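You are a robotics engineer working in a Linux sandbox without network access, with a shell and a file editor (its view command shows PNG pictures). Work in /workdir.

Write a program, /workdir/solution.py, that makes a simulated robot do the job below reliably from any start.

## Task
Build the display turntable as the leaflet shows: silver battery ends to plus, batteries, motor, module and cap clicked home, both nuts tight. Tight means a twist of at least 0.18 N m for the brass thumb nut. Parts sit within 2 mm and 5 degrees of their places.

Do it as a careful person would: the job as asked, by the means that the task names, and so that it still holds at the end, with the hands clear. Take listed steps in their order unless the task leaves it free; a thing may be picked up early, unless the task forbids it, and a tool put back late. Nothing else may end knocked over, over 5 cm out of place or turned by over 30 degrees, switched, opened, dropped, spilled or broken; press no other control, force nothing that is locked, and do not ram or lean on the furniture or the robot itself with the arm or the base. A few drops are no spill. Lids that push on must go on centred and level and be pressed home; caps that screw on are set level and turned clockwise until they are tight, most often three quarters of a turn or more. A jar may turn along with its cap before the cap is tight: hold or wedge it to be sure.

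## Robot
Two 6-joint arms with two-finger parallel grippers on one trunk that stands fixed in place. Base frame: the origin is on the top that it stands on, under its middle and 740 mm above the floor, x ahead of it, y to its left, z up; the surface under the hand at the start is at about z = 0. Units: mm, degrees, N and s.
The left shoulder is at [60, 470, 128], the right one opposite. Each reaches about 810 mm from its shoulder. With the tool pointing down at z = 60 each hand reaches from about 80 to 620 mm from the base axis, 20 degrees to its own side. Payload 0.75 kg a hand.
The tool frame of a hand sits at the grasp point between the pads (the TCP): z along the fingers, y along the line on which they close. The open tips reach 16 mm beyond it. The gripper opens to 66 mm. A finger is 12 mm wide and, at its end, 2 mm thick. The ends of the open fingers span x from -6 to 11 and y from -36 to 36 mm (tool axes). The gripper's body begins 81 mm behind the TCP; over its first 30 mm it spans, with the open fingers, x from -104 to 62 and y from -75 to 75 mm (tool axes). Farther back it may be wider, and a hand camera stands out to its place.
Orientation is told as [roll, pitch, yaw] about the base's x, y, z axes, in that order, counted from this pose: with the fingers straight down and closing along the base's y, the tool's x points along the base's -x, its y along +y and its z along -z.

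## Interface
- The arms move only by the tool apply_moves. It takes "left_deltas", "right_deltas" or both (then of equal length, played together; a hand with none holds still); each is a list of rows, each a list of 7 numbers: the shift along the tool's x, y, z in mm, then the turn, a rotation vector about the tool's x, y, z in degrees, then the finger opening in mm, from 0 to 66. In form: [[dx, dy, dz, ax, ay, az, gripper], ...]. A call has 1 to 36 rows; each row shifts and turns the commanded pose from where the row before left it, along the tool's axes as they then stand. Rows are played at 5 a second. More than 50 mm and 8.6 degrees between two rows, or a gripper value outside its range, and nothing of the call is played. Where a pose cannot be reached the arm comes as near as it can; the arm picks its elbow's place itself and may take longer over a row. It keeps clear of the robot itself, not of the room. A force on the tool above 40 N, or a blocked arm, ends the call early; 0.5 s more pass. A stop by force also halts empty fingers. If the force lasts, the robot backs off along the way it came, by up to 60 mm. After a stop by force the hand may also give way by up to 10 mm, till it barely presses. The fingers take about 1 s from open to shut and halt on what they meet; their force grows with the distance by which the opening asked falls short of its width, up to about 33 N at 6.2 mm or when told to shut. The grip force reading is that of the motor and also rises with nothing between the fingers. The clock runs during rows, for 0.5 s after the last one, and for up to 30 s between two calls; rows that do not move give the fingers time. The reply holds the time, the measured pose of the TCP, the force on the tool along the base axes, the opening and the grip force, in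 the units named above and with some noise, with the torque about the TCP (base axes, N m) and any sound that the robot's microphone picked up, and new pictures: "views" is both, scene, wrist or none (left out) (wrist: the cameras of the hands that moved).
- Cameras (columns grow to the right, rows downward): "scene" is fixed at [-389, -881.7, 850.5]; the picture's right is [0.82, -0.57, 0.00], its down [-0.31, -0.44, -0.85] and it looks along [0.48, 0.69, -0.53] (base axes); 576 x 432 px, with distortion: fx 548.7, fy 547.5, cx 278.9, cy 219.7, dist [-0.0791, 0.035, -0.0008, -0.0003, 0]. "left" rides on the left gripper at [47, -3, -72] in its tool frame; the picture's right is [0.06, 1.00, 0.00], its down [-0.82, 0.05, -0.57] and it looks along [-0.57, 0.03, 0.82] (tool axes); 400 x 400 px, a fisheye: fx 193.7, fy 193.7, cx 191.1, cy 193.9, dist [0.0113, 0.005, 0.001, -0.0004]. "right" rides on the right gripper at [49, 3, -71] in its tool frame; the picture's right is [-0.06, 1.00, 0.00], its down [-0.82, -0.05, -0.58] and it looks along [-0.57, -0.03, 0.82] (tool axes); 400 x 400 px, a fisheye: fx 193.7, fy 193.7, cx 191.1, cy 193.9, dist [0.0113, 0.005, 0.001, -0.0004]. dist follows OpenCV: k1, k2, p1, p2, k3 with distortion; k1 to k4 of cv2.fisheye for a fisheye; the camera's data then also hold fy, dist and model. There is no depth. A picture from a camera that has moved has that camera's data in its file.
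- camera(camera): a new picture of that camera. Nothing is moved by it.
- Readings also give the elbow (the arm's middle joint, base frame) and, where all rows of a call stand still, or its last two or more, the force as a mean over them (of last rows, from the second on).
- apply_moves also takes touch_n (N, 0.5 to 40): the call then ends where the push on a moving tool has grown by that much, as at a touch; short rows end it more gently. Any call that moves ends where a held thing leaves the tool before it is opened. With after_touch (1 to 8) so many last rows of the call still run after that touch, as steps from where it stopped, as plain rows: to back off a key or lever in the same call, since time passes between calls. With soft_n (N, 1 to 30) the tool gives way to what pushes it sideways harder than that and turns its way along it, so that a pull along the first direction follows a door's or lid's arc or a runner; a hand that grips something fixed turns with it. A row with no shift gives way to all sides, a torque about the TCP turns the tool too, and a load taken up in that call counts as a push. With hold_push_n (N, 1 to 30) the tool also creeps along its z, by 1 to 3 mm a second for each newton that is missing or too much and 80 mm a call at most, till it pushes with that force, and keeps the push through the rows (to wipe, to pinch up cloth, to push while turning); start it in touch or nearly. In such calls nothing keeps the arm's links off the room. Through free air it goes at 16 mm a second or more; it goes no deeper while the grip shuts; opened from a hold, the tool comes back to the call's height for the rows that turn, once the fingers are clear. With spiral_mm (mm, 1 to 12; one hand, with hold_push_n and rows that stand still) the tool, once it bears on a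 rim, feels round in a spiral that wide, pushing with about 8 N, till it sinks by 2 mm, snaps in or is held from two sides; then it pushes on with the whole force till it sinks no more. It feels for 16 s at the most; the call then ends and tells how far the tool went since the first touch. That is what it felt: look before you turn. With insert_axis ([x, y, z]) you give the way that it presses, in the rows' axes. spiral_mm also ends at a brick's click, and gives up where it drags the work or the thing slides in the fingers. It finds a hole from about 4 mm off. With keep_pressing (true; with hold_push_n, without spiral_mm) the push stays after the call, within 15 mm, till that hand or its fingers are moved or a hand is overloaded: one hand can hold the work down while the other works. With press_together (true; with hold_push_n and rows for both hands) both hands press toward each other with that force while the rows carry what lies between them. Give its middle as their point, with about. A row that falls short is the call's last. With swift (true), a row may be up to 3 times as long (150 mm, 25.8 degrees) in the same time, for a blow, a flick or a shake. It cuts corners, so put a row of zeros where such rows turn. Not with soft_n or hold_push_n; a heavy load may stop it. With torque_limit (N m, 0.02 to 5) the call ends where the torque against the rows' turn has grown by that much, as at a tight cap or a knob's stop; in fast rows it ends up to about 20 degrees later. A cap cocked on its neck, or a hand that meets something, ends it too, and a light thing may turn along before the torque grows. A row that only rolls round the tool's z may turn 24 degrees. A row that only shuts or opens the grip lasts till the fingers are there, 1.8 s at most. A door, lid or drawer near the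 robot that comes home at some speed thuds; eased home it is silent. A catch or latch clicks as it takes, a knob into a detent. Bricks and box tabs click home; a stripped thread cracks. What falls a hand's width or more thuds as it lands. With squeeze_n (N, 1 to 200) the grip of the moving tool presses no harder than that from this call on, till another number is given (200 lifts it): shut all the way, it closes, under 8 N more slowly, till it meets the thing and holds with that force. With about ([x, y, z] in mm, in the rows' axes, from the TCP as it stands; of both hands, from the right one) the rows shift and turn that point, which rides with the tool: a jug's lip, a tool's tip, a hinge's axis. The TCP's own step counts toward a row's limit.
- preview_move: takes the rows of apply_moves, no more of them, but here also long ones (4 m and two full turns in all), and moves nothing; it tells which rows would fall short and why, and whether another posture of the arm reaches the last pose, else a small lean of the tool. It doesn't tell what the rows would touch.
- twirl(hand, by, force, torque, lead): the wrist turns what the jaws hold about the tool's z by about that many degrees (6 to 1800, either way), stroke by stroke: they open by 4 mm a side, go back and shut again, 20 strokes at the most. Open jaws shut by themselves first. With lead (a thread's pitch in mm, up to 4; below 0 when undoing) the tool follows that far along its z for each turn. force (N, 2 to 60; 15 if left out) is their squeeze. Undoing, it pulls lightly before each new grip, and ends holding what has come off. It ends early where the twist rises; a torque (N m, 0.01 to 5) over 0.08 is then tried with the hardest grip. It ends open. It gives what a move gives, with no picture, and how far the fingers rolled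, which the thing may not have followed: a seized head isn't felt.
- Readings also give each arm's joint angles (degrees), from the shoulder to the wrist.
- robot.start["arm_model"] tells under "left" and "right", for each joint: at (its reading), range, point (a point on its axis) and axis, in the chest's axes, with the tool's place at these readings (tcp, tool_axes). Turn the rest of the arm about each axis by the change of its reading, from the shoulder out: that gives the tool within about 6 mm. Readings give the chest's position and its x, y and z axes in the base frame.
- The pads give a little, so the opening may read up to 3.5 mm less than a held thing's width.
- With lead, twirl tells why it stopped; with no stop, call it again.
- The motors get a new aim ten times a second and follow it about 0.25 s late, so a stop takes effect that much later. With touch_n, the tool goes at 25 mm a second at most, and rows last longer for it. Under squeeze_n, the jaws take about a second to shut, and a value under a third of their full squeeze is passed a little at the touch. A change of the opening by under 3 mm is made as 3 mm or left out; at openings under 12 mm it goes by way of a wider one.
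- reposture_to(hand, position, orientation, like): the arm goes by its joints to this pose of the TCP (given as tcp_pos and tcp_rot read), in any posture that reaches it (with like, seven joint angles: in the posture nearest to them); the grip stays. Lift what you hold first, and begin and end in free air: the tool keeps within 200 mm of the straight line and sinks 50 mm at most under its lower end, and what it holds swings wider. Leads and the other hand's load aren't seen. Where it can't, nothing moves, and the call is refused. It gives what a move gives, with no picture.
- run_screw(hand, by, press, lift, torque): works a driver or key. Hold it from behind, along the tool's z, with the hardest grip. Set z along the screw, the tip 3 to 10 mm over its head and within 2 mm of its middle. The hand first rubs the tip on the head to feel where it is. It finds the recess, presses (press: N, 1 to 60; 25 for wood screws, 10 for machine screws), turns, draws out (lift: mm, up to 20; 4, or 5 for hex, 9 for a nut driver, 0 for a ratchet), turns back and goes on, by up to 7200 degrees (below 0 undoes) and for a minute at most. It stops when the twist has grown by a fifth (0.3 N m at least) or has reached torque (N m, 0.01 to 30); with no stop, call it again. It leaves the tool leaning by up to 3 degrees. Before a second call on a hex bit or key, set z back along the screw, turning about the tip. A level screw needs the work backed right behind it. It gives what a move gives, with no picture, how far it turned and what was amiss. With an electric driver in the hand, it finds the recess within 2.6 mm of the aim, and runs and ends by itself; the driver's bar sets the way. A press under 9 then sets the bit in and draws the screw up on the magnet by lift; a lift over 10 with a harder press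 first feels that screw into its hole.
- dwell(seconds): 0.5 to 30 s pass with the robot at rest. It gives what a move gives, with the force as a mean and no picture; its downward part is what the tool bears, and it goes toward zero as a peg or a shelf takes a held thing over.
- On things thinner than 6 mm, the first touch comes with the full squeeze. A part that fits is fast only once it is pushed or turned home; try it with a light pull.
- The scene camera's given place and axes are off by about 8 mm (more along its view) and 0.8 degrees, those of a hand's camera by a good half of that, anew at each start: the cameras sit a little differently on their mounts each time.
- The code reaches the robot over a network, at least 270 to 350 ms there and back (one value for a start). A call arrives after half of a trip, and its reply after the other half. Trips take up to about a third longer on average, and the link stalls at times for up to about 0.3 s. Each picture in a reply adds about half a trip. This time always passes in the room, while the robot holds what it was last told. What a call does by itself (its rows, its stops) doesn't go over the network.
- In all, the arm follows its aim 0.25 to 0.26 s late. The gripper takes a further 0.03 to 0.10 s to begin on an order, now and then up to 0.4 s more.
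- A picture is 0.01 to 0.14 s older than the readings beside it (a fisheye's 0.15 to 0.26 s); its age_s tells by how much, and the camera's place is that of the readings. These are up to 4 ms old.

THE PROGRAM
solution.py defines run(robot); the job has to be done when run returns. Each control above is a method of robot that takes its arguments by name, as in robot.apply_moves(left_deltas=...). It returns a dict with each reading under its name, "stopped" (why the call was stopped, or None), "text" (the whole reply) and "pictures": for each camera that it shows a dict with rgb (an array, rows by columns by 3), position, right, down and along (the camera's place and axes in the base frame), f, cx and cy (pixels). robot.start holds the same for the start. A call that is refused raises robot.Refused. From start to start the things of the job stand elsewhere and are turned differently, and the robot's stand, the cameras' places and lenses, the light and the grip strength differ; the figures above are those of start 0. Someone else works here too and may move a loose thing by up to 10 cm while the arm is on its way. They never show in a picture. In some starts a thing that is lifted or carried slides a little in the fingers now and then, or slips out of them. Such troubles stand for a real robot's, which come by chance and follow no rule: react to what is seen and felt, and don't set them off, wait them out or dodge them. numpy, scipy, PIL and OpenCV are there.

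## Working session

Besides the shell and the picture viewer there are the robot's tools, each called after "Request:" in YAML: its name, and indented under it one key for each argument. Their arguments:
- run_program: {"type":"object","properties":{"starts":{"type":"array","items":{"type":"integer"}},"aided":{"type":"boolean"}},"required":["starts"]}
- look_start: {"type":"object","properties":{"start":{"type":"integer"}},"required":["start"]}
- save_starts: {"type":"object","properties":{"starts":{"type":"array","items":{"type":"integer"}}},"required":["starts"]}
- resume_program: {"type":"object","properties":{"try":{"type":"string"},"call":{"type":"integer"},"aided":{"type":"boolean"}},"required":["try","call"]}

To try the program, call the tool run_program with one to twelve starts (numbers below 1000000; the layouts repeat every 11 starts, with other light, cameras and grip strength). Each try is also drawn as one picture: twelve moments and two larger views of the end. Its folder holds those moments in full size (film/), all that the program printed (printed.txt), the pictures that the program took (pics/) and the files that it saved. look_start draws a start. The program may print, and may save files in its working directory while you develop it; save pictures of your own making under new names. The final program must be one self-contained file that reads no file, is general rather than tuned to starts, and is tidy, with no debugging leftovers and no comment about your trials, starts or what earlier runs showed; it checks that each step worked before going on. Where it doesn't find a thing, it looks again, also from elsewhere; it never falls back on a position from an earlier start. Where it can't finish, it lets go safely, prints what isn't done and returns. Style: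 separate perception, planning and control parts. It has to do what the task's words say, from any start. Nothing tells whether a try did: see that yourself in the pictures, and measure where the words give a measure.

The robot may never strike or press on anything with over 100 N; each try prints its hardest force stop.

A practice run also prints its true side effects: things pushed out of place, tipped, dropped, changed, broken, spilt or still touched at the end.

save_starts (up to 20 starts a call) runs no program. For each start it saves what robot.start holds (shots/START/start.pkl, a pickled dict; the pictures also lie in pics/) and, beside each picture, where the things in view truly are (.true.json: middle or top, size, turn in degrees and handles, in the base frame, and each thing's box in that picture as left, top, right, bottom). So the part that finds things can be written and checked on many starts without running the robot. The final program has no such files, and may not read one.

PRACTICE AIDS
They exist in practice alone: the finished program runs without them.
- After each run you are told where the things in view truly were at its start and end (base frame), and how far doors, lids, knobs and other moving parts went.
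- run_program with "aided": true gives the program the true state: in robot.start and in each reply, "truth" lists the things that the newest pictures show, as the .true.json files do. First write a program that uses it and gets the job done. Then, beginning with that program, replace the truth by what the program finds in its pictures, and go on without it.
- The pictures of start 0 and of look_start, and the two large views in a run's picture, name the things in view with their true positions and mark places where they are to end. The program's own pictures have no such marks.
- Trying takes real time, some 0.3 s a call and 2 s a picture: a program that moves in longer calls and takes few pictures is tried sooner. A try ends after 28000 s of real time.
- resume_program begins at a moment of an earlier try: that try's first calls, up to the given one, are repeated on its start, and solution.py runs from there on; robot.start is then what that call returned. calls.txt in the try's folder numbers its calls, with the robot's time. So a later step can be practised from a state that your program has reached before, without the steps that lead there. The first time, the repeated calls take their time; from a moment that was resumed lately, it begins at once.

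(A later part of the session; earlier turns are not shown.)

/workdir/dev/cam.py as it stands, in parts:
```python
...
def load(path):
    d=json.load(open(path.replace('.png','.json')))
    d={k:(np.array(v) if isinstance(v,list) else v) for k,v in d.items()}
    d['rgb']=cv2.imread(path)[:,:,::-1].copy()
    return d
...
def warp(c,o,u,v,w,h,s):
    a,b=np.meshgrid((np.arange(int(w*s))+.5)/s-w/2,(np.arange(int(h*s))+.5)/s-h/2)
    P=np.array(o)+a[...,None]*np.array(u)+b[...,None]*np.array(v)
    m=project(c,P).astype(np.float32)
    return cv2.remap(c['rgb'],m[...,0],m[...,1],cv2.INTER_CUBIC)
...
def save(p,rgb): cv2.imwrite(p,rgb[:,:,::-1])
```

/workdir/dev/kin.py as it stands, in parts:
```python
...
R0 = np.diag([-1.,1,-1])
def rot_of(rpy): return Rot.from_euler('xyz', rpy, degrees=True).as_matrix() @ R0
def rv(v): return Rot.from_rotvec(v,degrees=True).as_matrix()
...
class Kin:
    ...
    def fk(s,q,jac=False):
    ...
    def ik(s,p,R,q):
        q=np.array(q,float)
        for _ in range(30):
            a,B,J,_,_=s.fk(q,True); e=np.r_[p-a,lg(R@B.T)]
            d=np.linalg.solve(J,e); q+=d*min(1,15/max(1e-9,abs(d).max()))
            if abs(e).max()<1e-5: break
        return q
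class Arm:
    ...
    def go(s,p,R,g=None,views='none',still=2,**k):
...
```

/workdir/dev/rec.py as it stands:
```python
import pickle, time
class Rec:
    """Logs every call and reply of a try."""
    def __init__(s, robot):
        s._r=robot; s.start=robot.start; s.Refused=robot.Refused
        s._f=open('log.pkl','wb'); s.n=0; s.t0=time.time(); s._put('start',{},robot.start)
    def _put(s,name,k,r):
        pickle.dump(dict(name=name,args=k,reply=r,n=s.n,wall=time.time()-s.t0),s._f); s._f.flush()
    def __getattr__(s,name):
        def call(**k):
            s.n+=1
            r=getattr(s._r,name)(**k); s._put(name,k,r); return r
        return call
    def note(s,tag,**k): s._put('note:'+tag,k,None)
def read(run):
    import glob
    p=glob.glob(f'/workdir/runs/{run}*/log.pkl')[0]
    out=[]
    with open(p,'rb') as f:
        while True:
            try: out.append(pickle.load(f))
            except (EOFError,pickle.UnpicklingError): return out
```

```bash
cd /workdir; cat > solution.py <<'EOF'
import sys; sys.path.insert(0,'/workdir/dev')
from kin import *
from rec import Rec
def run(robot):
    robot=Rec(robot)
    L=Arm(robot,'left');Rr=Arm(robot,'right')
    Rr.go([250,-330,250],rot_of([0,0,0]))
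    C=np.array([313,-40,0])
    rng=np.random.default_rng(0)
    for A,sg in ((L,1),(Rr,-1)):
        def view(c,yaw,tx,ty):
            R=rv([0,0,yaw])@R0@rv([tx,ty,0])
            p=c-R@np.array([47,0,-72])
            q=A.k.ik(p,R,A.q)
            if q[2]<25 or p[2]<112 or abs(q[4])>104 or np.linalg.norm(A.k.fk(q)[0]-p)>.1: return False
            A.go(p,R,views='wrist',still=3); return True
        n=0
        while n<22:
            yaw=rng.uniform(-100,100)
            if n>=14: yaw=-sg*60+rng.uniform(-30,30)
            c=C+[rng.uniform(-40,30),sg*rng.uniform(-10,70),rng.uniform(190,240)]
            n+=view(c,yaw,rng.uniform(-12,12),rng.uniform(-25,10))
        A.go(C+[10,sg*30,120],rot_of([0,0,-sg*20]),views='wrist',still=3)
        q=A.k.ik(A.p,A.R,A.q)
        for j in range(6):
            for d in (3,0,-3,0):
                qq=q.copy();qq[j]+=d*(1 if j>2 else .7)
                A.go(*A.k.fk(qq),still=3,views='wrist' if d==0 else 'none')
        A.go([250,sg*330,250],rot_of([0,0,0]))
EOF
```

```text
(no output)
```

Request:
run_program:
  starts: [3]

```text
start 3: the program ran to its end; ended at 237 s after 97 calls; force stops 0; side effects: none; picture: runs/006_start3/film.png
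truly, at the start (base frame, mm): white gear middle [213.0, -395.0, 17.0], turned -90.0 degrees; yellow gear middle [207.0, -180.0, 17.0], turned 25.0 degrees; blue gear middle [235.0, -311.0, 17.0], turned -5.0 degrees; red drive gear middle [476.0, -430.0, 36.0], turned 32.0 degrees; clear top plate middle [433.0, 306.0, 18.0], turned -171.0 degrees; steel ball middle [433.0, 192.0, 17.0], turned 55.0 degrees; steel ball middle [203.0, 112.0, 17.0], turned -179.0 degrees; steel ball middle [401.0, 193.0, 17.0], turned -162.0 degrees; black platter middle [368.0, -265.0, 19.0], turned -90.0 degrees; green battery middle [229.0, 351.0, 17.0], turned -179.0 degrees; green battery middle [191.0, 273.0, 19.0], turned 26.0 degrees; brass thumb nut middle [308.0, 148.0, 17.0], turned 23.0 degrees; brass thumb nut middle [273.0, 104.0, 17.0], turned -88.0 degrees; round motor middle [222.0, 172.0, 22.0], turned 51.0 degrees; speed module middle [174.0, 72.0, 19.0], turned -123.0 degrees; silver centre cap middle [332.0, -388.0, 17.0], turned 36.0 degrees
truly, at the end (base frame, mm): white gear middle [213.0, -395.0, 17.0], turned -90.0 degrees; yellow gear middle [207.0, -180.0, 17.0], turned 25.0 degrees; blue gear middle [235.0, -311.0, 17.0], turned -5.0 degrees; red drive gear middle [476.0, -430.0, 36.0], turned 32.0 degrees; clear top plate middle [433.0, 306.0, 18.0], turned -171.0 degrees; steel ball middle [433.0, 192.0, 17.0], turned 55.0 degrees; steel ball middle [401.0, 193.0, 17.0], turned -162.0 degrees; black platter middle [368.0, -265.0, 19.0], turned -90.0 degrees; green battery middle [229.0, 351.0, 17.0], turned -179.0 degrees; green battery middle [191.0, 273.0, 19.0], turned 26.0 degrees; brass thumb nut middle [308.0, 148.0, 17.0], turned 23.0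 degrees; brass thumb nut middle [273.0, 104.0, 17.0], turned -88.0 degrees; round motor middle [222.0, 172.0, 22.0], turned 51.0 degrees; speed module middle [174.0, 72.0, 19.0], turned -123.0 degrees; silver centre cap middle [332.0, -388.0, 17.0], turned 36.0 degrees; turntable chassis middle [313.0, -40.0, 47.0], turned -90.0 degrees
```

```bash
cd /workdir; python3 - <<'EOF'
import sys; sys.path.insert(0,'dev')
from cam import *; import rec
log=rec.read('006'); print(log[-1]['wall'])
cs=[c for e in log[1:] if e['reply'] for c in e['reply']['pictures'].values()]
print(len(cs))
ims=[warp(cs[i],[313,-40,16],[0,-1,0],[-1,0,0],250,210,2.3) for i in (0,3,22,35,40,57)]
save('pics/a.png',np.vstack([np.hstack(ims[:3]),np.hstack(ims[3:])]))
EOF
```

```text
100.78033328056335
70
```

View /workdir/pics/a.png

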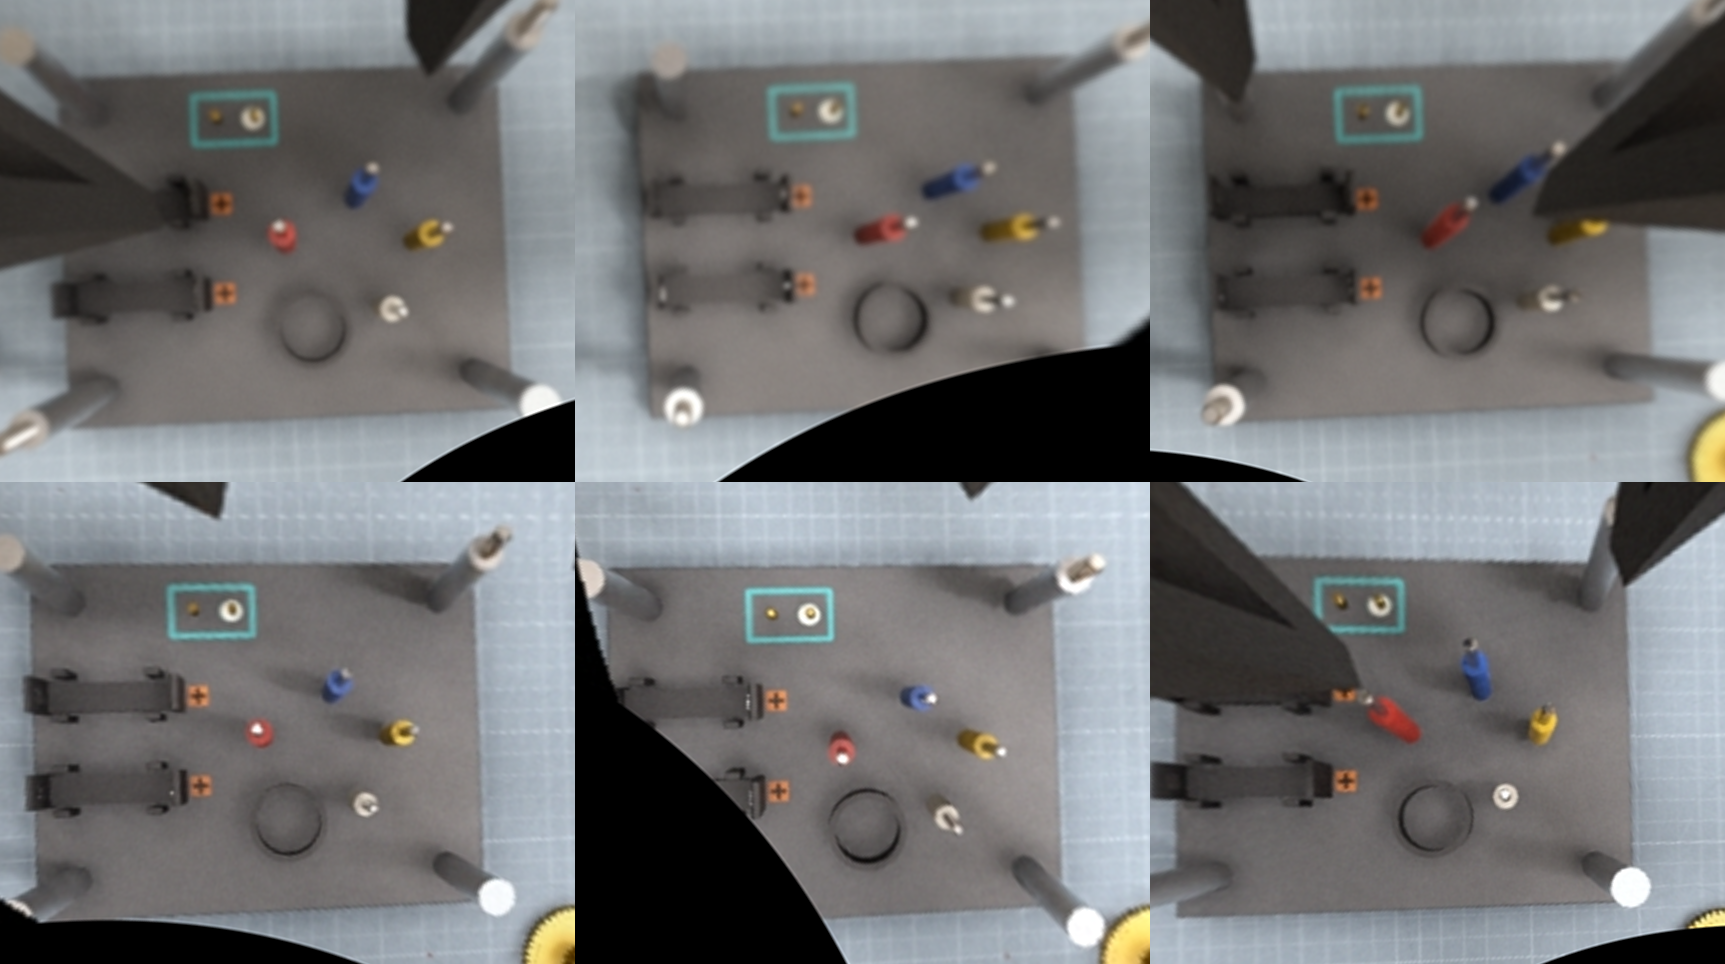

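```bash
cd /workdir; mkdir -p src; cat > dev/v0.py <<'EOF'
import numpy as np, cv2
from scipy.spatial.transform import Rotation as Rot
def rv(v): return Rot.from_rotvec(v,degrees=True).as_matrix()
def lg(R): return Rot.from_matrix(R).as_rotvec(degrees=True)
def T_(R=np.eye(3),p=(0,0,0)):
    T=np.eye(4);T[:3,:3]=R;T[:3,3]=p;return T
def inv(T): return T_(T[:3,:3].T,-T[:3,:3].T@T[:3,3])
def ap(T,P): return np.asarray(P)@T[:3,:3].T+T[:3,3]
class Pic:
    def __init__(s,c):
        s.c=c; s.rgb=c['rgb']; s.T=T_(Rot.from_matrix(np.array([c['right'],c['down'],c['along']]).T).as_matrix(),c['position'])
        im=cv2.GaussianBlur(s.rgb.astype(np.float32),(0,0),.6)
        s.gx=cv2.Scharr(im,-1,1,0)/32; s.gy=cv2.Scharr(im,-1,0,1)/32
        g=cv2.GaussianBlur(s.rgb.astype(np.float32).mean(2),(0,0),1)
        s.mask=np.ones((400,400),np.uint8)
        yy,xx=np.mgrid[:400,:400]
        s.mask[np.hypot(xx-c['cx'],yy-c['cy'])>205]=0
        for sg in (-1,1):
            pts=np.array([(58,150),(58,185),(105,345),(105,400),(260,400),(260,215),(120,185)])
            cv2.fillPoly(s.mask,[np.c_[c['cx']+sg*pts[:,0],pts[:,1]+c['cy']-194].astype(np.int32)],0)
    def proj(s,q):
        c=s.c;r=np.hypot(q[...,0],q[...,1]); th=np.arctan2(r,q[...,2]); k=c['dist'];t2=th*th
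        f=th*(1+t2*(k[0]+t2*(k[1]+t2*(k[2]+t2*k[3]))))/np.maximum(r,1e-9)
        return np.stack([c['cx']+c['f']*q[...,0]*f,c['cy']+c['fy']*q[...,1]*f],-1)
class Solid:
    def __init__(s,name,kind,c,h,edges='tsb'):
        s.name=name;s.kind=kind;s.c=np.array(c,float);s.h=np.array(h,float);s.edges=edges
    def samples(s,eye,step=2.):
        e=(eye-s.c)/s.h;U=[];T=[]
        if s.kind in('cyl','hole'):
            n=int(np.clip(2*np.pi*s.h[0]/step,12,60));a=np.arange(n)*2*np.pi/n
            u=np.c_[np.cos(a),np.sin(a),np.zeros(n)];t=np.c_[-u[:,1],u[:,0],np.zeros(n)]
            side=u@e>1
            for z,l in((1,'t'),(-1,'b')):
                if l in s.edges:
                    k=side|(e[2]*z>1) if s.kind=='cyl' else (np.ones(n,bool) if z==1 else ~side)
                    U.append(u[k]+[0,0,z]);T.append(t[k])
            d=np.hypot(e[0],e[1])
            if 's' in s.edges and d>1.5:
                m=max(2,int(2*s.h[2]/step));z=(np.arange(m)+.5)/m*2-1
                for sg in(1,-1):
                    b=np.arctan2(e[1],e[0])+sg*np.arccos(1/d)
                    U.append(np.c_[np.full(m,np.cos(b)),np.full(m,np.sin(b)),z]);T.append(np.tile([0,0,1.],(m,1)))
        else:
            for i in range(3):
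                j,k=(i+1)%3,(i+2)%3
                m=int(np.clip(2*s.h[i]/step,3,40))
                for a in(1,-1):
                    for b in(1,-1):
                        u=np.zeros((m,3));u[:,i]=((np.arange(m)+.5)/m*2-1)*(1-min(.5,1/s.h[i]));u[:,j]=a;u[:,k]=b
                        l='s' if i==2 else 't' if u[0,2]>0 else 'b'
                        va,vb=e[j]*a>1,e[k]*b>1
                        if l in s.edges and (va or vb) and not('o' in s.edges and va and vb): U.append(u);T.append(np.tile(np.eye(3)[i],(m,1)))
        if not U: return np.zeros((0,3)),np.zeros((0,3))
        return np.vstack(U),np.vstack(T)
    def hides(s,eye,P,grow=0):
        if s.kind=='hole' or s.h[2]<.3: return np.zeros(len(P),bool)
        h=s.h+grow;e=(eye-s.c)/h;d=(P-eye)/h;d=np.where(abs(d)<1e-9,1e-9,d)
        a=(-1-e)/d;b=(1-e)/d;lo=np.minimum(a,b);hi=np.maximum(a,b)
        if s.kind=='cyl':
            A=(d[:,:2]**2).sum(1);B=d[:,:2]@e[:2];D=B*B-A*(e[:2]@e[:2]-1);r=np.sqrt(np.maximum(D,0))
            t0=np.maximum(lo[:,2],(-B-r)/A);t1=np.minimum(hi[:,2],(-B+r)/A)
        else: t0=lo.max(1);t1=hi.min(1)
        return (t1>t0)&(t0<1-(1.5+2*grow)/np.linalg.norm(P-eye,axis=1))
def cyl(n,x,y,z0,z1,r,edges='tsb',kind='cyl'): return Solid(n,kind,(x,y,(z0+z1)/2),(r,r,max(.01,(z1-z0)/2)),edges)
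def box(n,x,y,z0,z1,sx,sy,edges='tsb'): return Solid(n,'box',(x,y,(z0+z1)/2),(sx/2,sy/2,max(.01,(z1-z0)/2)),edges)
def contour(model,pic,T):
    """T: model->camera"""
    eye=inv(T)[:3,3];U=[];Tn=[];I=[]
    for i,s in enumerate(model):
        u,t=s.samples(eye);U.append(u);Tn.append(t);I+=[i]*len(u)
    U=np.vstack(U);Tn=np.vstack(Tn);I=np.array(I)
    P=np.array([s.c for s in model])[I]+np.array([s.h for s in model])[I]*U
    ok=np.ones(len(P),bool)
    for i,s in enumerate(model): ok&=~(s.hides(eye,P,.3)&(I!=i))
    uv=pic.proj(ap(T,P));ij=np.clip(uv.round().astype(int),0,399)
    ok&=(pic.mask[ij[:,1],ij[:,0]]>0)&(uv.min(1)>3)&(uv.max(1)<396)
    return P[ok],Tn[ok],U[ok],I[ok]
def measure(pic,T,P,Tn,sig):
    Q=ap(T,P);uv=pic.proj(Q)
    G=np.stack([pic.proj(Q+.1*e)-uv for e in np.eye(3)],-1)*10
    t=np.einsum('nij,nj->ni',G,Tn@T[:3,:3].T);t/=np.linalg.norm(t,axis=1)[:,None]+1e-9;n=np.c_[-t[:,1],t[:,0]]
    L=max(2.5,2.5*sig);ds=np.arange(-int(L*2),int(L*2)+1)*.5
    m=(uv[:,None]+ds[None,:,None]*n[:,None]).astype(np.float32)
    gx=cv2.remap(pic.gx,m,None,cv2.INTER_CUBIC);gy=cv2.remap(pic.gy,m,None,cv2.INTER_CUBIC)
    gn=np.linalg.norm(gx*n[:,None,:1]+gy*n[:,None,1:],axis=2);gt=np.linalg.norm(gx*t[:,None,:1]+gy*t[:,None,1:],axis=2)
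    a,b,c=gn[:,:-2],gn[:,1:-1],gn[:,2:]
    pk=(b>a)&(b>=c);pos=ds[1:-1]+.25*(a-c)/np.minimum(a-2*b+c,-1e-6)*pk
    st=np.maximum(0,b-1.5*gt[:,1:-1]-2);w=pk*st/(st+6)*np.exp(-.5*(pos/sig)**2)
    W=w.sum(1);d=(w*pos).sum(1)/(W+1e-9)
    return d,W/(W+.2),np.einsum('ni,nij->nj',n,G),Q,uv,n
def fit(model,pic,T,sigs=(6,4,3,2,1.5,1,1,.7)):
    for sig in sigs:
        P,Tn,U,I=contour(model,pic,T)
        for _ in range(2):
            d,w,g,Q,uv,n=measure(pic,T,P,Tn,sig)
            J=np.c_[g,np.cross(Q,g)*np.pi/180]
            x=np.linalg.solve((J.T*w)@J+np.eye(6)*1e-1,(J.T*w)@d)
            T=T_(rv(x[3:]),x[:3])@T
    return T,w.mean(),np.sqrt((w*d*d).sum()/w.sum())
def overlay(model,pic,T,k=4,crop=None):
    P,Tn,U,I=contour(model,pic,T);uv=pic.proj(ap(T,P))
    im=cv2.resize(pic.rgb,None,fx=k,fy=k,interpolation=cv2.INTER_CUBIC)
    for p in uv: cv2.circle(im,tuple(((p+.5)*k-.5).round().astype(int)),1,(255,0,255),-1)
    lo=np.maximum(0,uv.min(0)*k-10).astype(int);hi=(uv.max(0)*k+10).astype(int)
    return im[lo[1]:hi[1],lo[0]:hi[0]]
EOF
cat > dev/ba.py <<'EOF'
import sys,pickle; sys.path.insert(0,'/workdir/dev')
from v0 import *; import rec
np.set_printoptions(precision=2,suppress=True,linewidth=200)
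def ba(M,pics,Ts,sigs,fixed,priors=None):
    """fixed(solid)->list of 7 bools? params: cx,cy,ztop,zbot,hx,hy"""
    for sig in sigs:
        n=len(M)*6;H=np.eye(n)*2.;b=np.zeros(n);keep=[]
        for i,s in enumerate(M):
            for j in fixed(s): H[i*6+j,i*6+j]=1e9
        for pic,T in zip(pics,Ts):
            P,Tn,U,I=contour(M,pic,T);d,w,g,Q,uv,nn=measure(pic,T,P,Tn,sig)
            A=np.c_[g,np.cross(Q,g)*np.pi/180];gm=g@T[:3,:3];B=np.zeros((len(P),n));r=np.arange(len(P))
            rnd=np.array([s.kind!='box' for s in M])[I];flat=np.array([s.h[2]<.3 for s in M])[I]
            B[r,I*6]=gm[:,0];B[r,I*6+1]=gm[:,1];B[r,I*6+2]=gm[:,2]*(1+U[:,2])/2;B[r,I*6+3]=gm[:,2]*(1-U[:,2])/2
            B[r,I*6+4]=gm[:,0]*U[:,0]+rnd*gm[:,1]*U[:,1];B[r,I*6+5]=gm[:,1]*U[:,1]*~rnd
            Ai=np.linalg.inv((A.T*w)@A+np.eye(6)*.1);AB=(A.T*w)@B;Ad=(A.T*w)@d
            H+=(B.T*w)@B-AB.T@Ai@AB;b+=(B.T*w)@d-AB.T@Ai@Ad;keep.append((Ai,AB,Ad))
        x=np.linalg.solve(H,b)
        for k,(Ai,AB,Ad) in enumerate(keep):
            y=Ai@(Ad-AB@x);Ts[k]=T_(rv(y[3:]),y[:3])@Ts[k]
        for s,y in zip(M,x.reshape(-1,6)):
            s.c[:2]+=y[:2]
            if s.h[2]<.3: s.c[2]+=y[2]
            else: s.c[2]+=(y[2]+y[3])/2;s.h[2]+=(y[2]-y[3])/2
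            s.h[0]+=y[4];s.h[1]+=y[5] if s.kind=='box' else y[4]
def show(M):
    for s in M: print('%-10s x %7.2f y %7.2f z %6.2f..%6.2f size %6.2f %6.2f'%(s.name,s.c[0],s.c[1],s.c[2]-s.h[2],s.c[2]+s.h[2],2*s.h[0],2*s.h[1]))
EOF
cat > dev/t1.py <<'EOF'
from ba import *
log=rec.read('006')
E=[(h,e['reply'],Pic(c)) for e in log[1:] if e['reply'] for h,c in e['reply']['pictures'].items()]
M=[box('plate',0,0,10,16,150,190,'tsbo'),box('p1',17,25,16,16,8.5,8.5,'t'),box('p2',-21,25,16,16,8.5,8.5,'t'),box('tealo',53.5,19,16,16,23.5,37.5,'t'),cyl('dot',53.5,11,16,16,5,'t')]
Ts=[]
for h,r,p in E:
    best=None
    off={'left':[1,9,0],'right':[-2,13,0]}[h]
    T=inv(p.T)@T_(rv([0,0,1.5]),np.array([313,-40,0])+off)
    T,s,rms=fit(M,p,T);Ts.append(T)
print([round(fit(M,e[2],T,(1,))[1],2) for e,T in zip(E,Ts)])
pickle.dump(Ts,open('Ts.pkl','wb'))
from cam import warp,save
ims=[]
for i in (35,40,45,48,50,52):
    c=dict(E[i][2].c);W=inv(Ts[i]);c['position']=W[:3,3];c['right'],c['down'],c['along']=W[:3,:3].T
    print(i,W[:3,3])
    ims.append(warp(c,[0,0,16],[0,-1,0],[-1,0,0],240,200,2.5))
save('../pics/a.png',np.vstack([np.hstack(ims[:3]),np.hstack(ims[3:])]))
EOF
cd dev; python3 t1.py
```

```text
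[np.float64(0.67), np.float64(0.72), np.float64(0.71), np.float64(0.67), np.float64(0.69), np.float64(0.73), np.float64(0.73), np.float64(0.72), np.float64(0.73), np.float64(0.72), np.float64(0.71), np.float64(0.73), np.float64(0.65), np.float64(0.66), np.float64(0.72), np.float64(0.71), np.float64(0.65), np.float64(0.72), np.float64(0.64), np.float64(0.69), np.float64(0.72), np.float64(0.7), np.float64(0.68), np.float64(0.68), np.float64(0.68), np.float64(0.67), np.float64(0.68), np.float64(0.68), np.float64(0.67), np.float64(0.68), np.float64(0.69), np.float64(0.67), np.float64(0.67), np.float64(0.68), np.float64(0.69), np.float64(0.72), np.float64(0.58), np.float64(0.72), np.float64(0.71), np.float64(0.72), np.float64(0.75), np.float64(0.69), np.float64(0.72), np.float64(0.71), np.float64(0.77), np.float64(0.76), np.float64(0.69), np.float64(0.75), np.float64(0.69), np.float64(0.71), np.float64(0.71), np.float64(0.72), np.float64(0.72), np.float64(0.73), np.float64(0.72), np.float64(0.71), np.float64(0.72), np.float64(0.7), np.float64(0.7), np.float64(0.69), np.float64(0.69), np.float64(0.69), np.float64(0.7), np.float64(0.7), np.float64(0.7), np.float64(0.7), np.float64(0.7), np.float64(0.69), np.float64(0.7), np.float64(0.69)]
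35 [-16.63 -11.98 221.99]
40 [ 18.59  -4.93 213.92]
45 [-28.77 -11.67 216.68]
48 [ -3.7  -66.07 204.49]
50 [  7.79 -14.68 188.77]
52 [-18.26 -47.22 209.43]
```

View /workdir/pics/a.png

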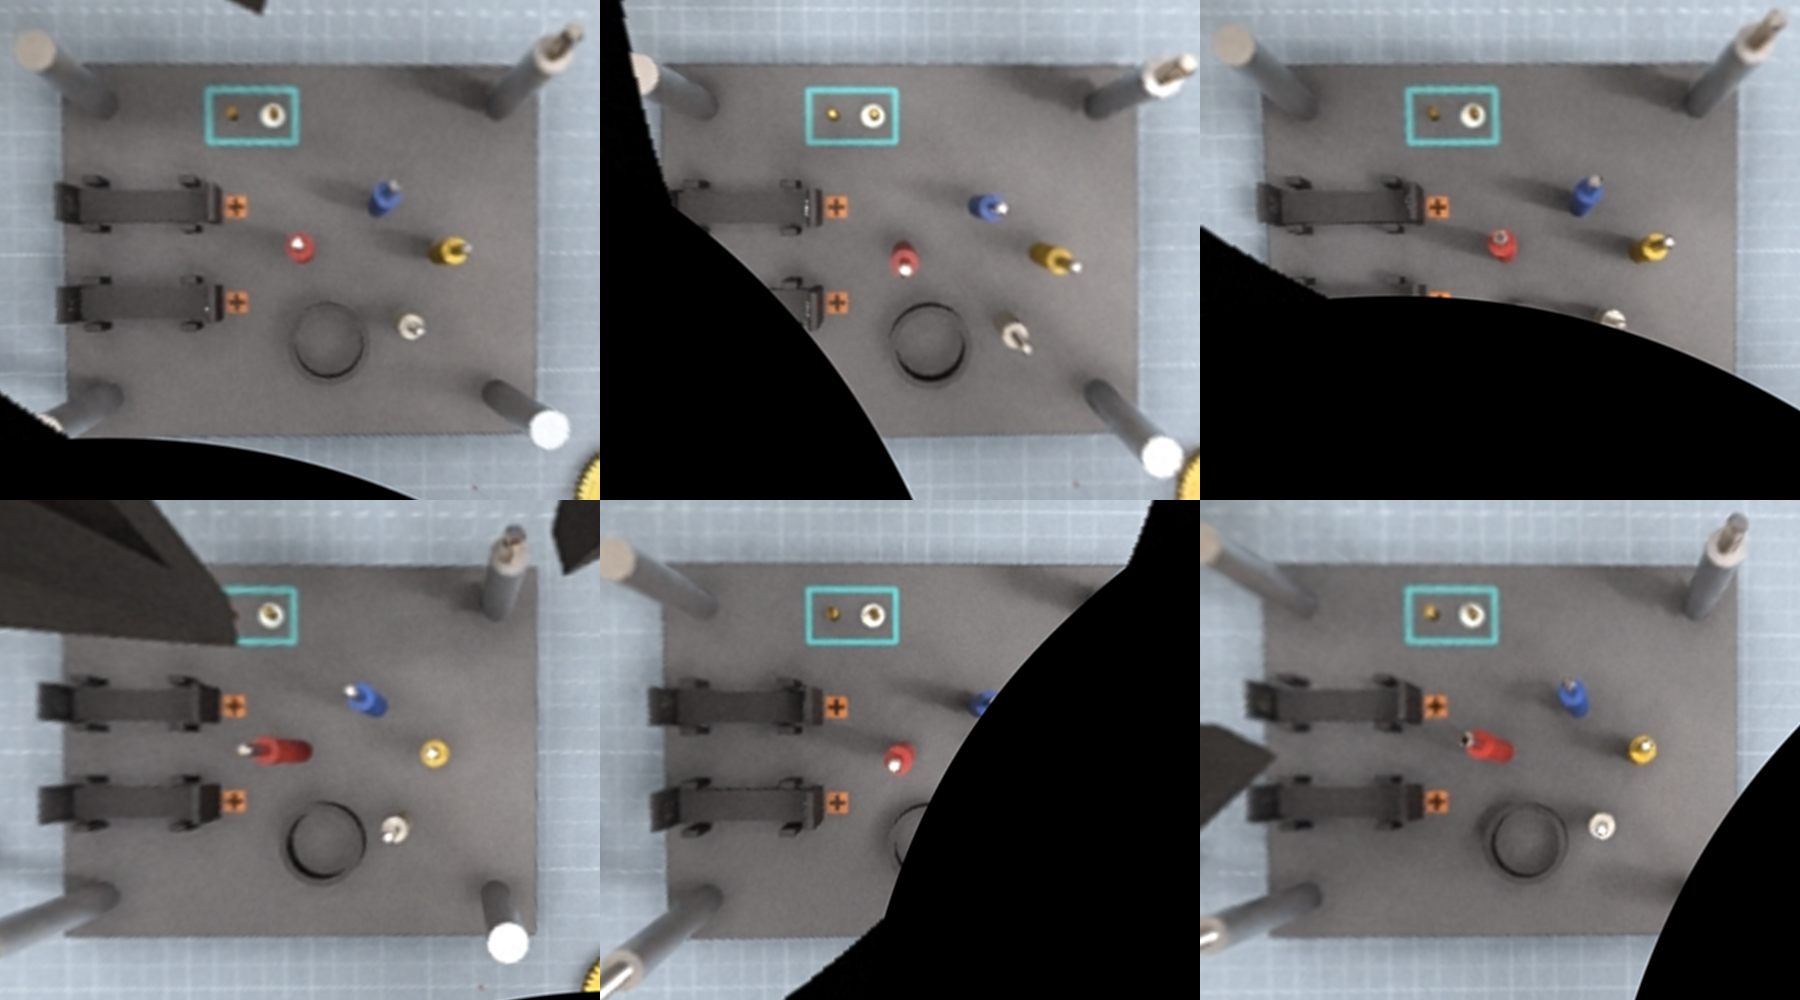

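```bash
cd /workdir/dev; cat > t2.py <<'EOF'
from ba import *
log=rec.read('006')
E=[(h,e['reply'],Pic(c)) for e in log[1:] if e['reply'] for h,c in e['reply']['pictures'].items()]
M=[box('plate',0,0,10,16,150,190,'tsbo'),box('p1',17,25,16,16,8.5,8.5,'t'),box('p2',-21,25,16,16,8.5,8.5,'t'),box('tealo',53.5,19,16,16,23.5,37.5,'t'),cyl('dot',53.5,11,16,16,5,'t')]
for n,x,y,z in(('red',0,0,51),('blue',16.5,-31,44),('yellow',-1,-54.5,37),('white',-30,-43,30)):
    M+=[cyl(n,x,y,16,z,4.7,'tsb'),cyl(n+'pin',x,y,z,z+13,2,'ts')]
for x in(-60,60):
    for y in(-80,80):
        M.append(cyl('post',x,y,16,64,6,'ts'))
        if x*y<0: M.append(cyl('stud',x,y,64,83,3,'ts'))
M.append(cyl('ring',-36,-11.5,16,24,14,'tb','hole'))
Ts=pickle.load(open('Ts.pkl','rb'));pics=[e[2] for e in E]
def fixed(s):
    if s.name=='plate': return [0,1,3,4,5]
    return []
ba(M,pics,Ts,(3,3,2,2,1.5,1.5,1,1,1,.7,.7,.7,.7,.7),fixed);show(M)
pickle.dump((M,Ts),open('Ts2.pkl','wb'))
from cam import save
ims=[cv2.resize(overlay(M,pics[i],Ts[i],5),(900,750)) for i in (48,57)]
save('../pics/a.png',np.hstack(ims))
EOF
time python3 t2.py
```

```text
plate      x   -0.00 y   -0.00 z  10.00.. 14.49 size 150.00 190.00
p1         x   17.85 y   26.36 z  16.93.. 16.95 size   9.07   9.45
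p2         x  -19.85 y   26.38 z  17.02.. 17.04 size   8.87   9.45
tealo      x   53.64 y   19.68 z  16.64.. 16.66 size  23.54  37.10
dot        x   53.77 y   11.51 z  16.53.. 16.55 size   9.38   9.38
red        x    0.02 y   -0.23 z  17.44.. 51.23 size   8.59   8.59
redpin     x    0.04 y   -0.23 z  51.00.. 66.17 size   3.30   3.30
blue       x   17.94 y  -30.01 z  17.17.. 45.79 size   8.52   8.52
bluepin    x   17.31 y  -31.35 z  44.00.. 57.74 size   0.03   0.03
yellow     x   -0.98 y  -54.36 z  17.17.. 40.48 size   8.50   8.50
yellowpin  x    0.61 y  -53.67 z  37.00.. 44.03 size   6.29   6.29
white      x  -28.05 y  -39.90 z  17.22.. 36.12 size   9.02   9.02
whitepin   x  -28.50 y  -41.71 z  30.00.. 41.61 size   5.20   5.20
post       x  -57.38 y  -77.51 z  16.00.. 65.10 size  11.71  11.71
post       x  -57.55 y   76.97 z  16.00.. 65.62 size  11.54  11.54
stud       x  -57.26 y   76.80 z  64.00.. 84.09 size   5.68   5.68
post       x   57.59 y  -77.19 z  16.00.. 64.84 size  10.85  10.85
stud       x   57.75 y  -77.43 z  64.00.. 79.01 size   5.12   5.12
post       x   57.88 y   77.73 z  16.00.. 64.51 size  11.55  11.55
ring       x  -36.64 y  -10.67 z  11.58.. 12.12 size  30.31  30.31
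real	0m8.564s
user	0m15.079s
sys	0m0.544s
```

View /workdir/pics/a.png

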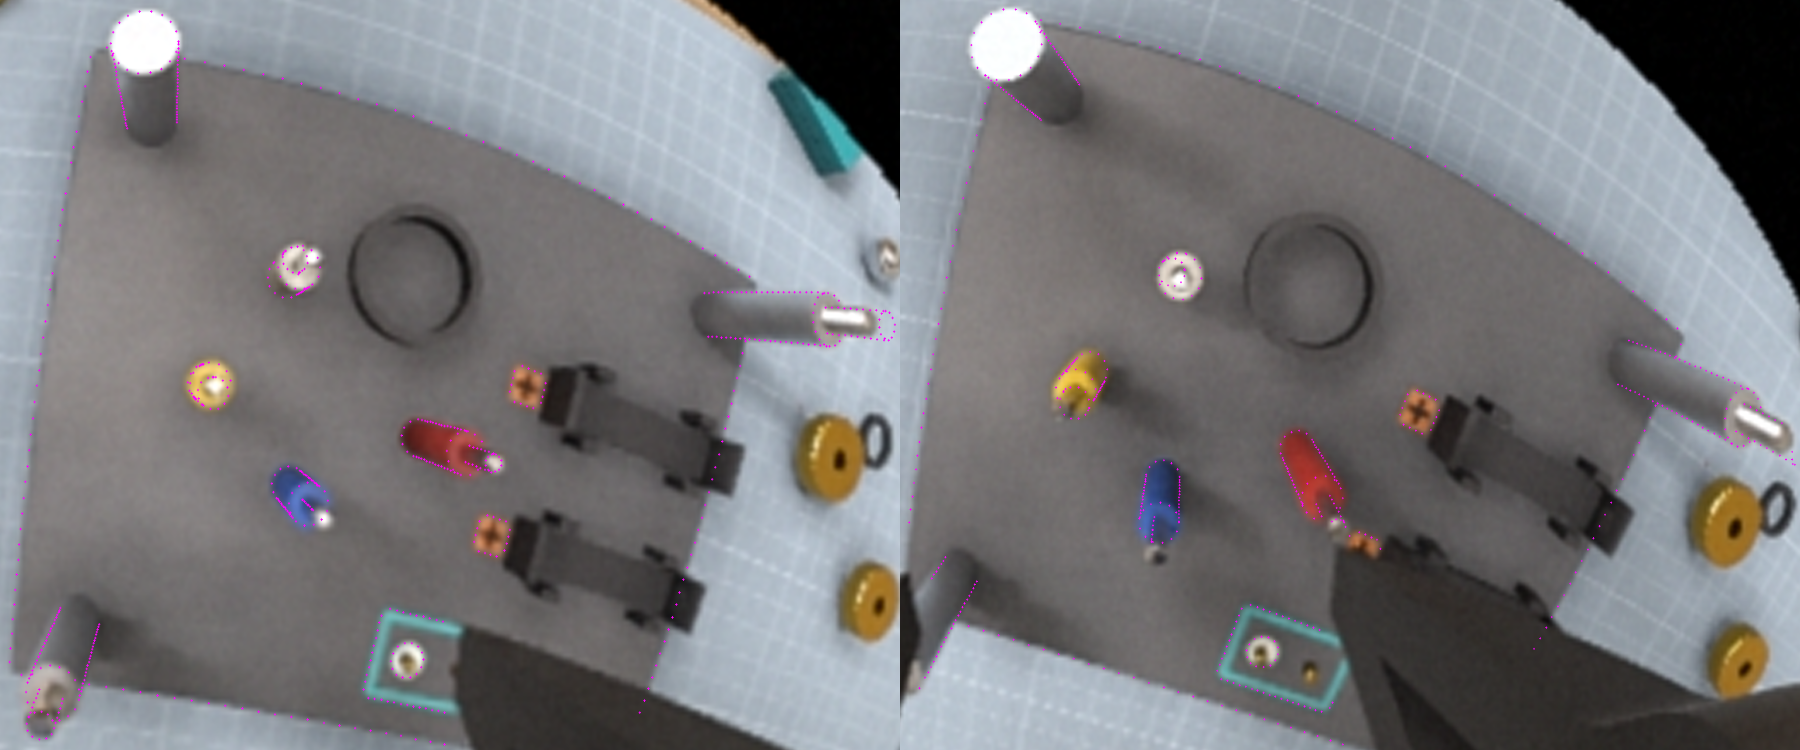

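```bash
cd /workdir/dev; cat > t3.py <<'EOF'
from ba import *
import glob
from cam import load
# edge spread across the finger's inner edge
for f,(a,b) in (('../runs/004_start0/pics/036_left.png',((259,178),(272,215))),('../runs/004_start0/pics/050_left.png',((259,178),(272,215))),(sorted(glob.glob('../runs/004_start0/pics/*_right.png'))[2],((253,165),(275,225))),(sorted(glob.glob('../runs/006_start3/pics/*_right.png'))[24],((253,165),(275,225))),(sorted(glob.glob('../runs/006_start3/pics/*_left.png'))[24],((259,178),(272,215)))):
    g=load(f)['rgb'].astype(float)[...,1]
    ys=np.arange(a[1],b[1]);xs=[]
    for y in ys:
        x0=int(np.interp(y,[a[1],b[1]],[a[0],b[0]]));r=g[y,x0-12:x0+13];d=-np.diff(r);i=d.argmax();w=np.maximum(d[max(0,i-2):i+3],0)
        xs.append(x0-12+.5+(w*np.arange(max(0,i-2),max(0,i-2)+len(w))).sum()/w.sum())
    p=np.polyfit(ys,xs,2);D=[];V=[]
    for y in ys:
        x=np.arange(-7,8)+int(np.polyval(p,y));D+=list(x-np.polyval(p,y));V+=list(g[y,x])
    D=np.array(D);V=np.array(V);pr=np.array([V[abs(D-t)<.25].mean() for t in np.arange(-5,5.1,.5)])
    print(np.std(xs-np.polyval(p,ys)).round(2),pr.round(0))
    for gm in (1,2.2):
        l=(pr/255)**gm;d=-np.diff(l)/(l[0]-l[-1]);print('  ',gm,(d*100).round(0))
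EOF
python3 t3.py
```

```text
0.13 [101.  98. 102.  99. 102.  99. 103.  97.  94.  79.  68.  51.  41.  33.  31.  31.  32.  32.  33.  32.  32.]
   1 [ 4. -5.  4. -5.  4. -5.  9.  4. 21. 16. 25. 14. 12.  3. -1. -1. -0. -1.  1.  1.]
   2.2 [ 6. -8.  7. -8.  6. -8. 14.  6. 29. 18. 21.  9.  6.  1. -0. -1. -0. -0.  0.  0.]
0.15 [105. 107. 105. 107. 105. 108. 105. 104.  95.  85.  69.  54.  41.  33.  32.  31.  32.  31.  33.  32.  34.]
   1 [-4.  3. -3.  3. -4.  5.  1. 12. 14. 23. 20. 18. 12.  1.  2. -3.  2. -3.  2. -2.]
   2.2 [-6.  5. -5.  5. -7.  8.  2. 19. 19. 26. 17. 11.  6.  0.  1. -1.  1. -1.  1. -1.]
0.13 [159. 158. 159. 159. 159. 158. 154. 146. 134. 117.  98.  78.  60.  47.  39.  37.  37.  37.  38.  37.  37.]
   1 [ 0. -1.  0. -0.  2.  3.  6. 10. 13. 16. 16. 15. 11.  6.  2.  1. -1. -0.  0.  0.]
   2.2 [ 1. -1.  0. -0.  3.  6. 10. 15. 18. 18. 14. 10.  5.  2.  0.  0. -0. -0.  0.  0.]
1.71 [115. 123. 116. 123. 117. 122. 119. 118. 115. 108.  99.  87.  75.  65.  58.  54.  54.  54.  54.  54.  54.]
   1 [-13.  11. -11.   9.  -7.   4.   1.   5.  11.  15.  20.  19.  16.  12.   6.   1.   0.  -0.  -1.   0.]
   2.2 [-20.  17. -17.  14. -11.   7.   2.   8.  15.  19.  22.  18.  13.   8.   4.   1.   0.  -0.  -1.   0.]
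0.09 [169. 171. 170. 172. 171. 170. 166. 158. 145. 126. 104.  82.  62.  47.  39.  36.  35.  36.  36.  36.  37.]
   1 [-1.  1. -1.  1.  0.  4.  6. 10. 14. 16. 17. 15. 11.  6.  2.  0. -1. -0. -0. -0.]
   2.2 [-2.  1. -2.  2.  0.  6. 10. 15. 19. 18. 15. 10.  5.  2.  1.  0. -0. -0. -0. -0.]
```

```bash
cd /workdir/dev; python3 - <<'EOF'
s=open('v0.py').read()
s=s.replace("im=cv2.GaussianBlur(s.rgb.astype(np.float32),(0,0),.6)","im=cv2.GaussianBlur((s.rgb.astype(np.float32)/255)**2.2,(0,0),.5);s.gain=255/2.2*(cv2.GaussianBlur(im,(0,0),1.)+.005).mean(2)**(1/2.2-1)")
s=s.replace("st=np.maximum(0,b-1.5*gt[:,1:-1]-2)","st=np.maximum(0,(b-1.5*gt[:,1:-1])*cv2.remap(pic.gain,m,None,cv2.INTER_LINEAR)[:,1:-1]-2)")
s=s.replace("np.minimum(a-2*b+c,-1e-6)","np.minimum(a-2*b+c,-1e-9)")
open('v0.py','w').write(s)
s=open('t2.py').read()
s=s.replace("(('red',0,0,51),('blue',16.5,-31,44),('yellow',-1,-54.5,37),('white',-30,-43,30))","(('red',0,0,50),('blue',18,-30,45),('yellow',-1,-54,40),('white',-28,-40,35))").replace("z,z+13,2","z,z+15,2").replace("(-60,60)","(-57,57)").replace("(-80,80)","(-77,77)").replace("64,83,3","64,80,3").replace("cyl('ring',-36,-11.5,16,24,14,'tb','hole')","cyl('ring',-36,-10.5,16,24,13.6,'t','hole')").replace("(3,3,2,2,1.5,1.5,1,1,1,","(2,1.5,1.5,1,1,1,1,1,")
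open('t2.py','w').write(s)
EOF
python3 t2.py
```

```text
plate      x   -0.00 y   -0.00 z  10.00.. 14.25 size 150.00 190.00
p1         x   17.75 y   26.07 z  16.81.. 16.83 size   8.71   8.73
p2         x  -19.88 y   26.08 z  16.93.. 16.95 size   8.58   8.73
tealo      x   53.50 y   19.57 z  16.40.. 16.42 size  23.22  36.72
dot        x   53.59 y   11.36 z  16.44.. 16.46 size   9.00   9.00
red        x   -0.01 y   -0.26 z  16.01.. 50.91 size   8.62   8.62
redpin     x   -0.05 y   -0.23 z  50.00.. 66.01 size   3.00   3.00
blue       x   17.92 y  -29.96 z  15.94.. 45.89 size   8.68   8.68
bluepin    x   17.90 y  -30.05 z  45.00.. 60.99 size   2.93   2.93
yellow     x   -0.91 y  -54.30 z  15.83.. 40.55 size   8.63   8.63
yellowpin  x   -0.76 y  -52.18 z  40.00.. 50.21 size   4.67   4.67
white      x  -28.12 y  -39.87 z  16.08.. 35.98 size   8.78   8.78
whitepin   x  -27.26 y  -38.64 z  35.00.. 46.40 size   5.20   5.20
post       x  -57.33 y  -77.39 z  16.00.. 64.85 size  11.74  11.74
post       x  -57.56 y   76.93 z  16.00.. 65.30 size  11.45  11.45
stud       x  -54.15 y   76.61 z  64.00.. 83.84 size   5.76   5.76
post       x   57.49 y  -77.30 z  16.00.. 64.89 size  11.43  11.43
stud       x   57.52 y  -77.36 z  64.00.. 78.65 size   5.44   5.44
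post       x   57.68 y   77.47 z  16.00.. 64.43 size  11.52  11.52
ring       x  -35.88 y  -10.35 z  16.00.. 20.34 size  29.05  29.05
```

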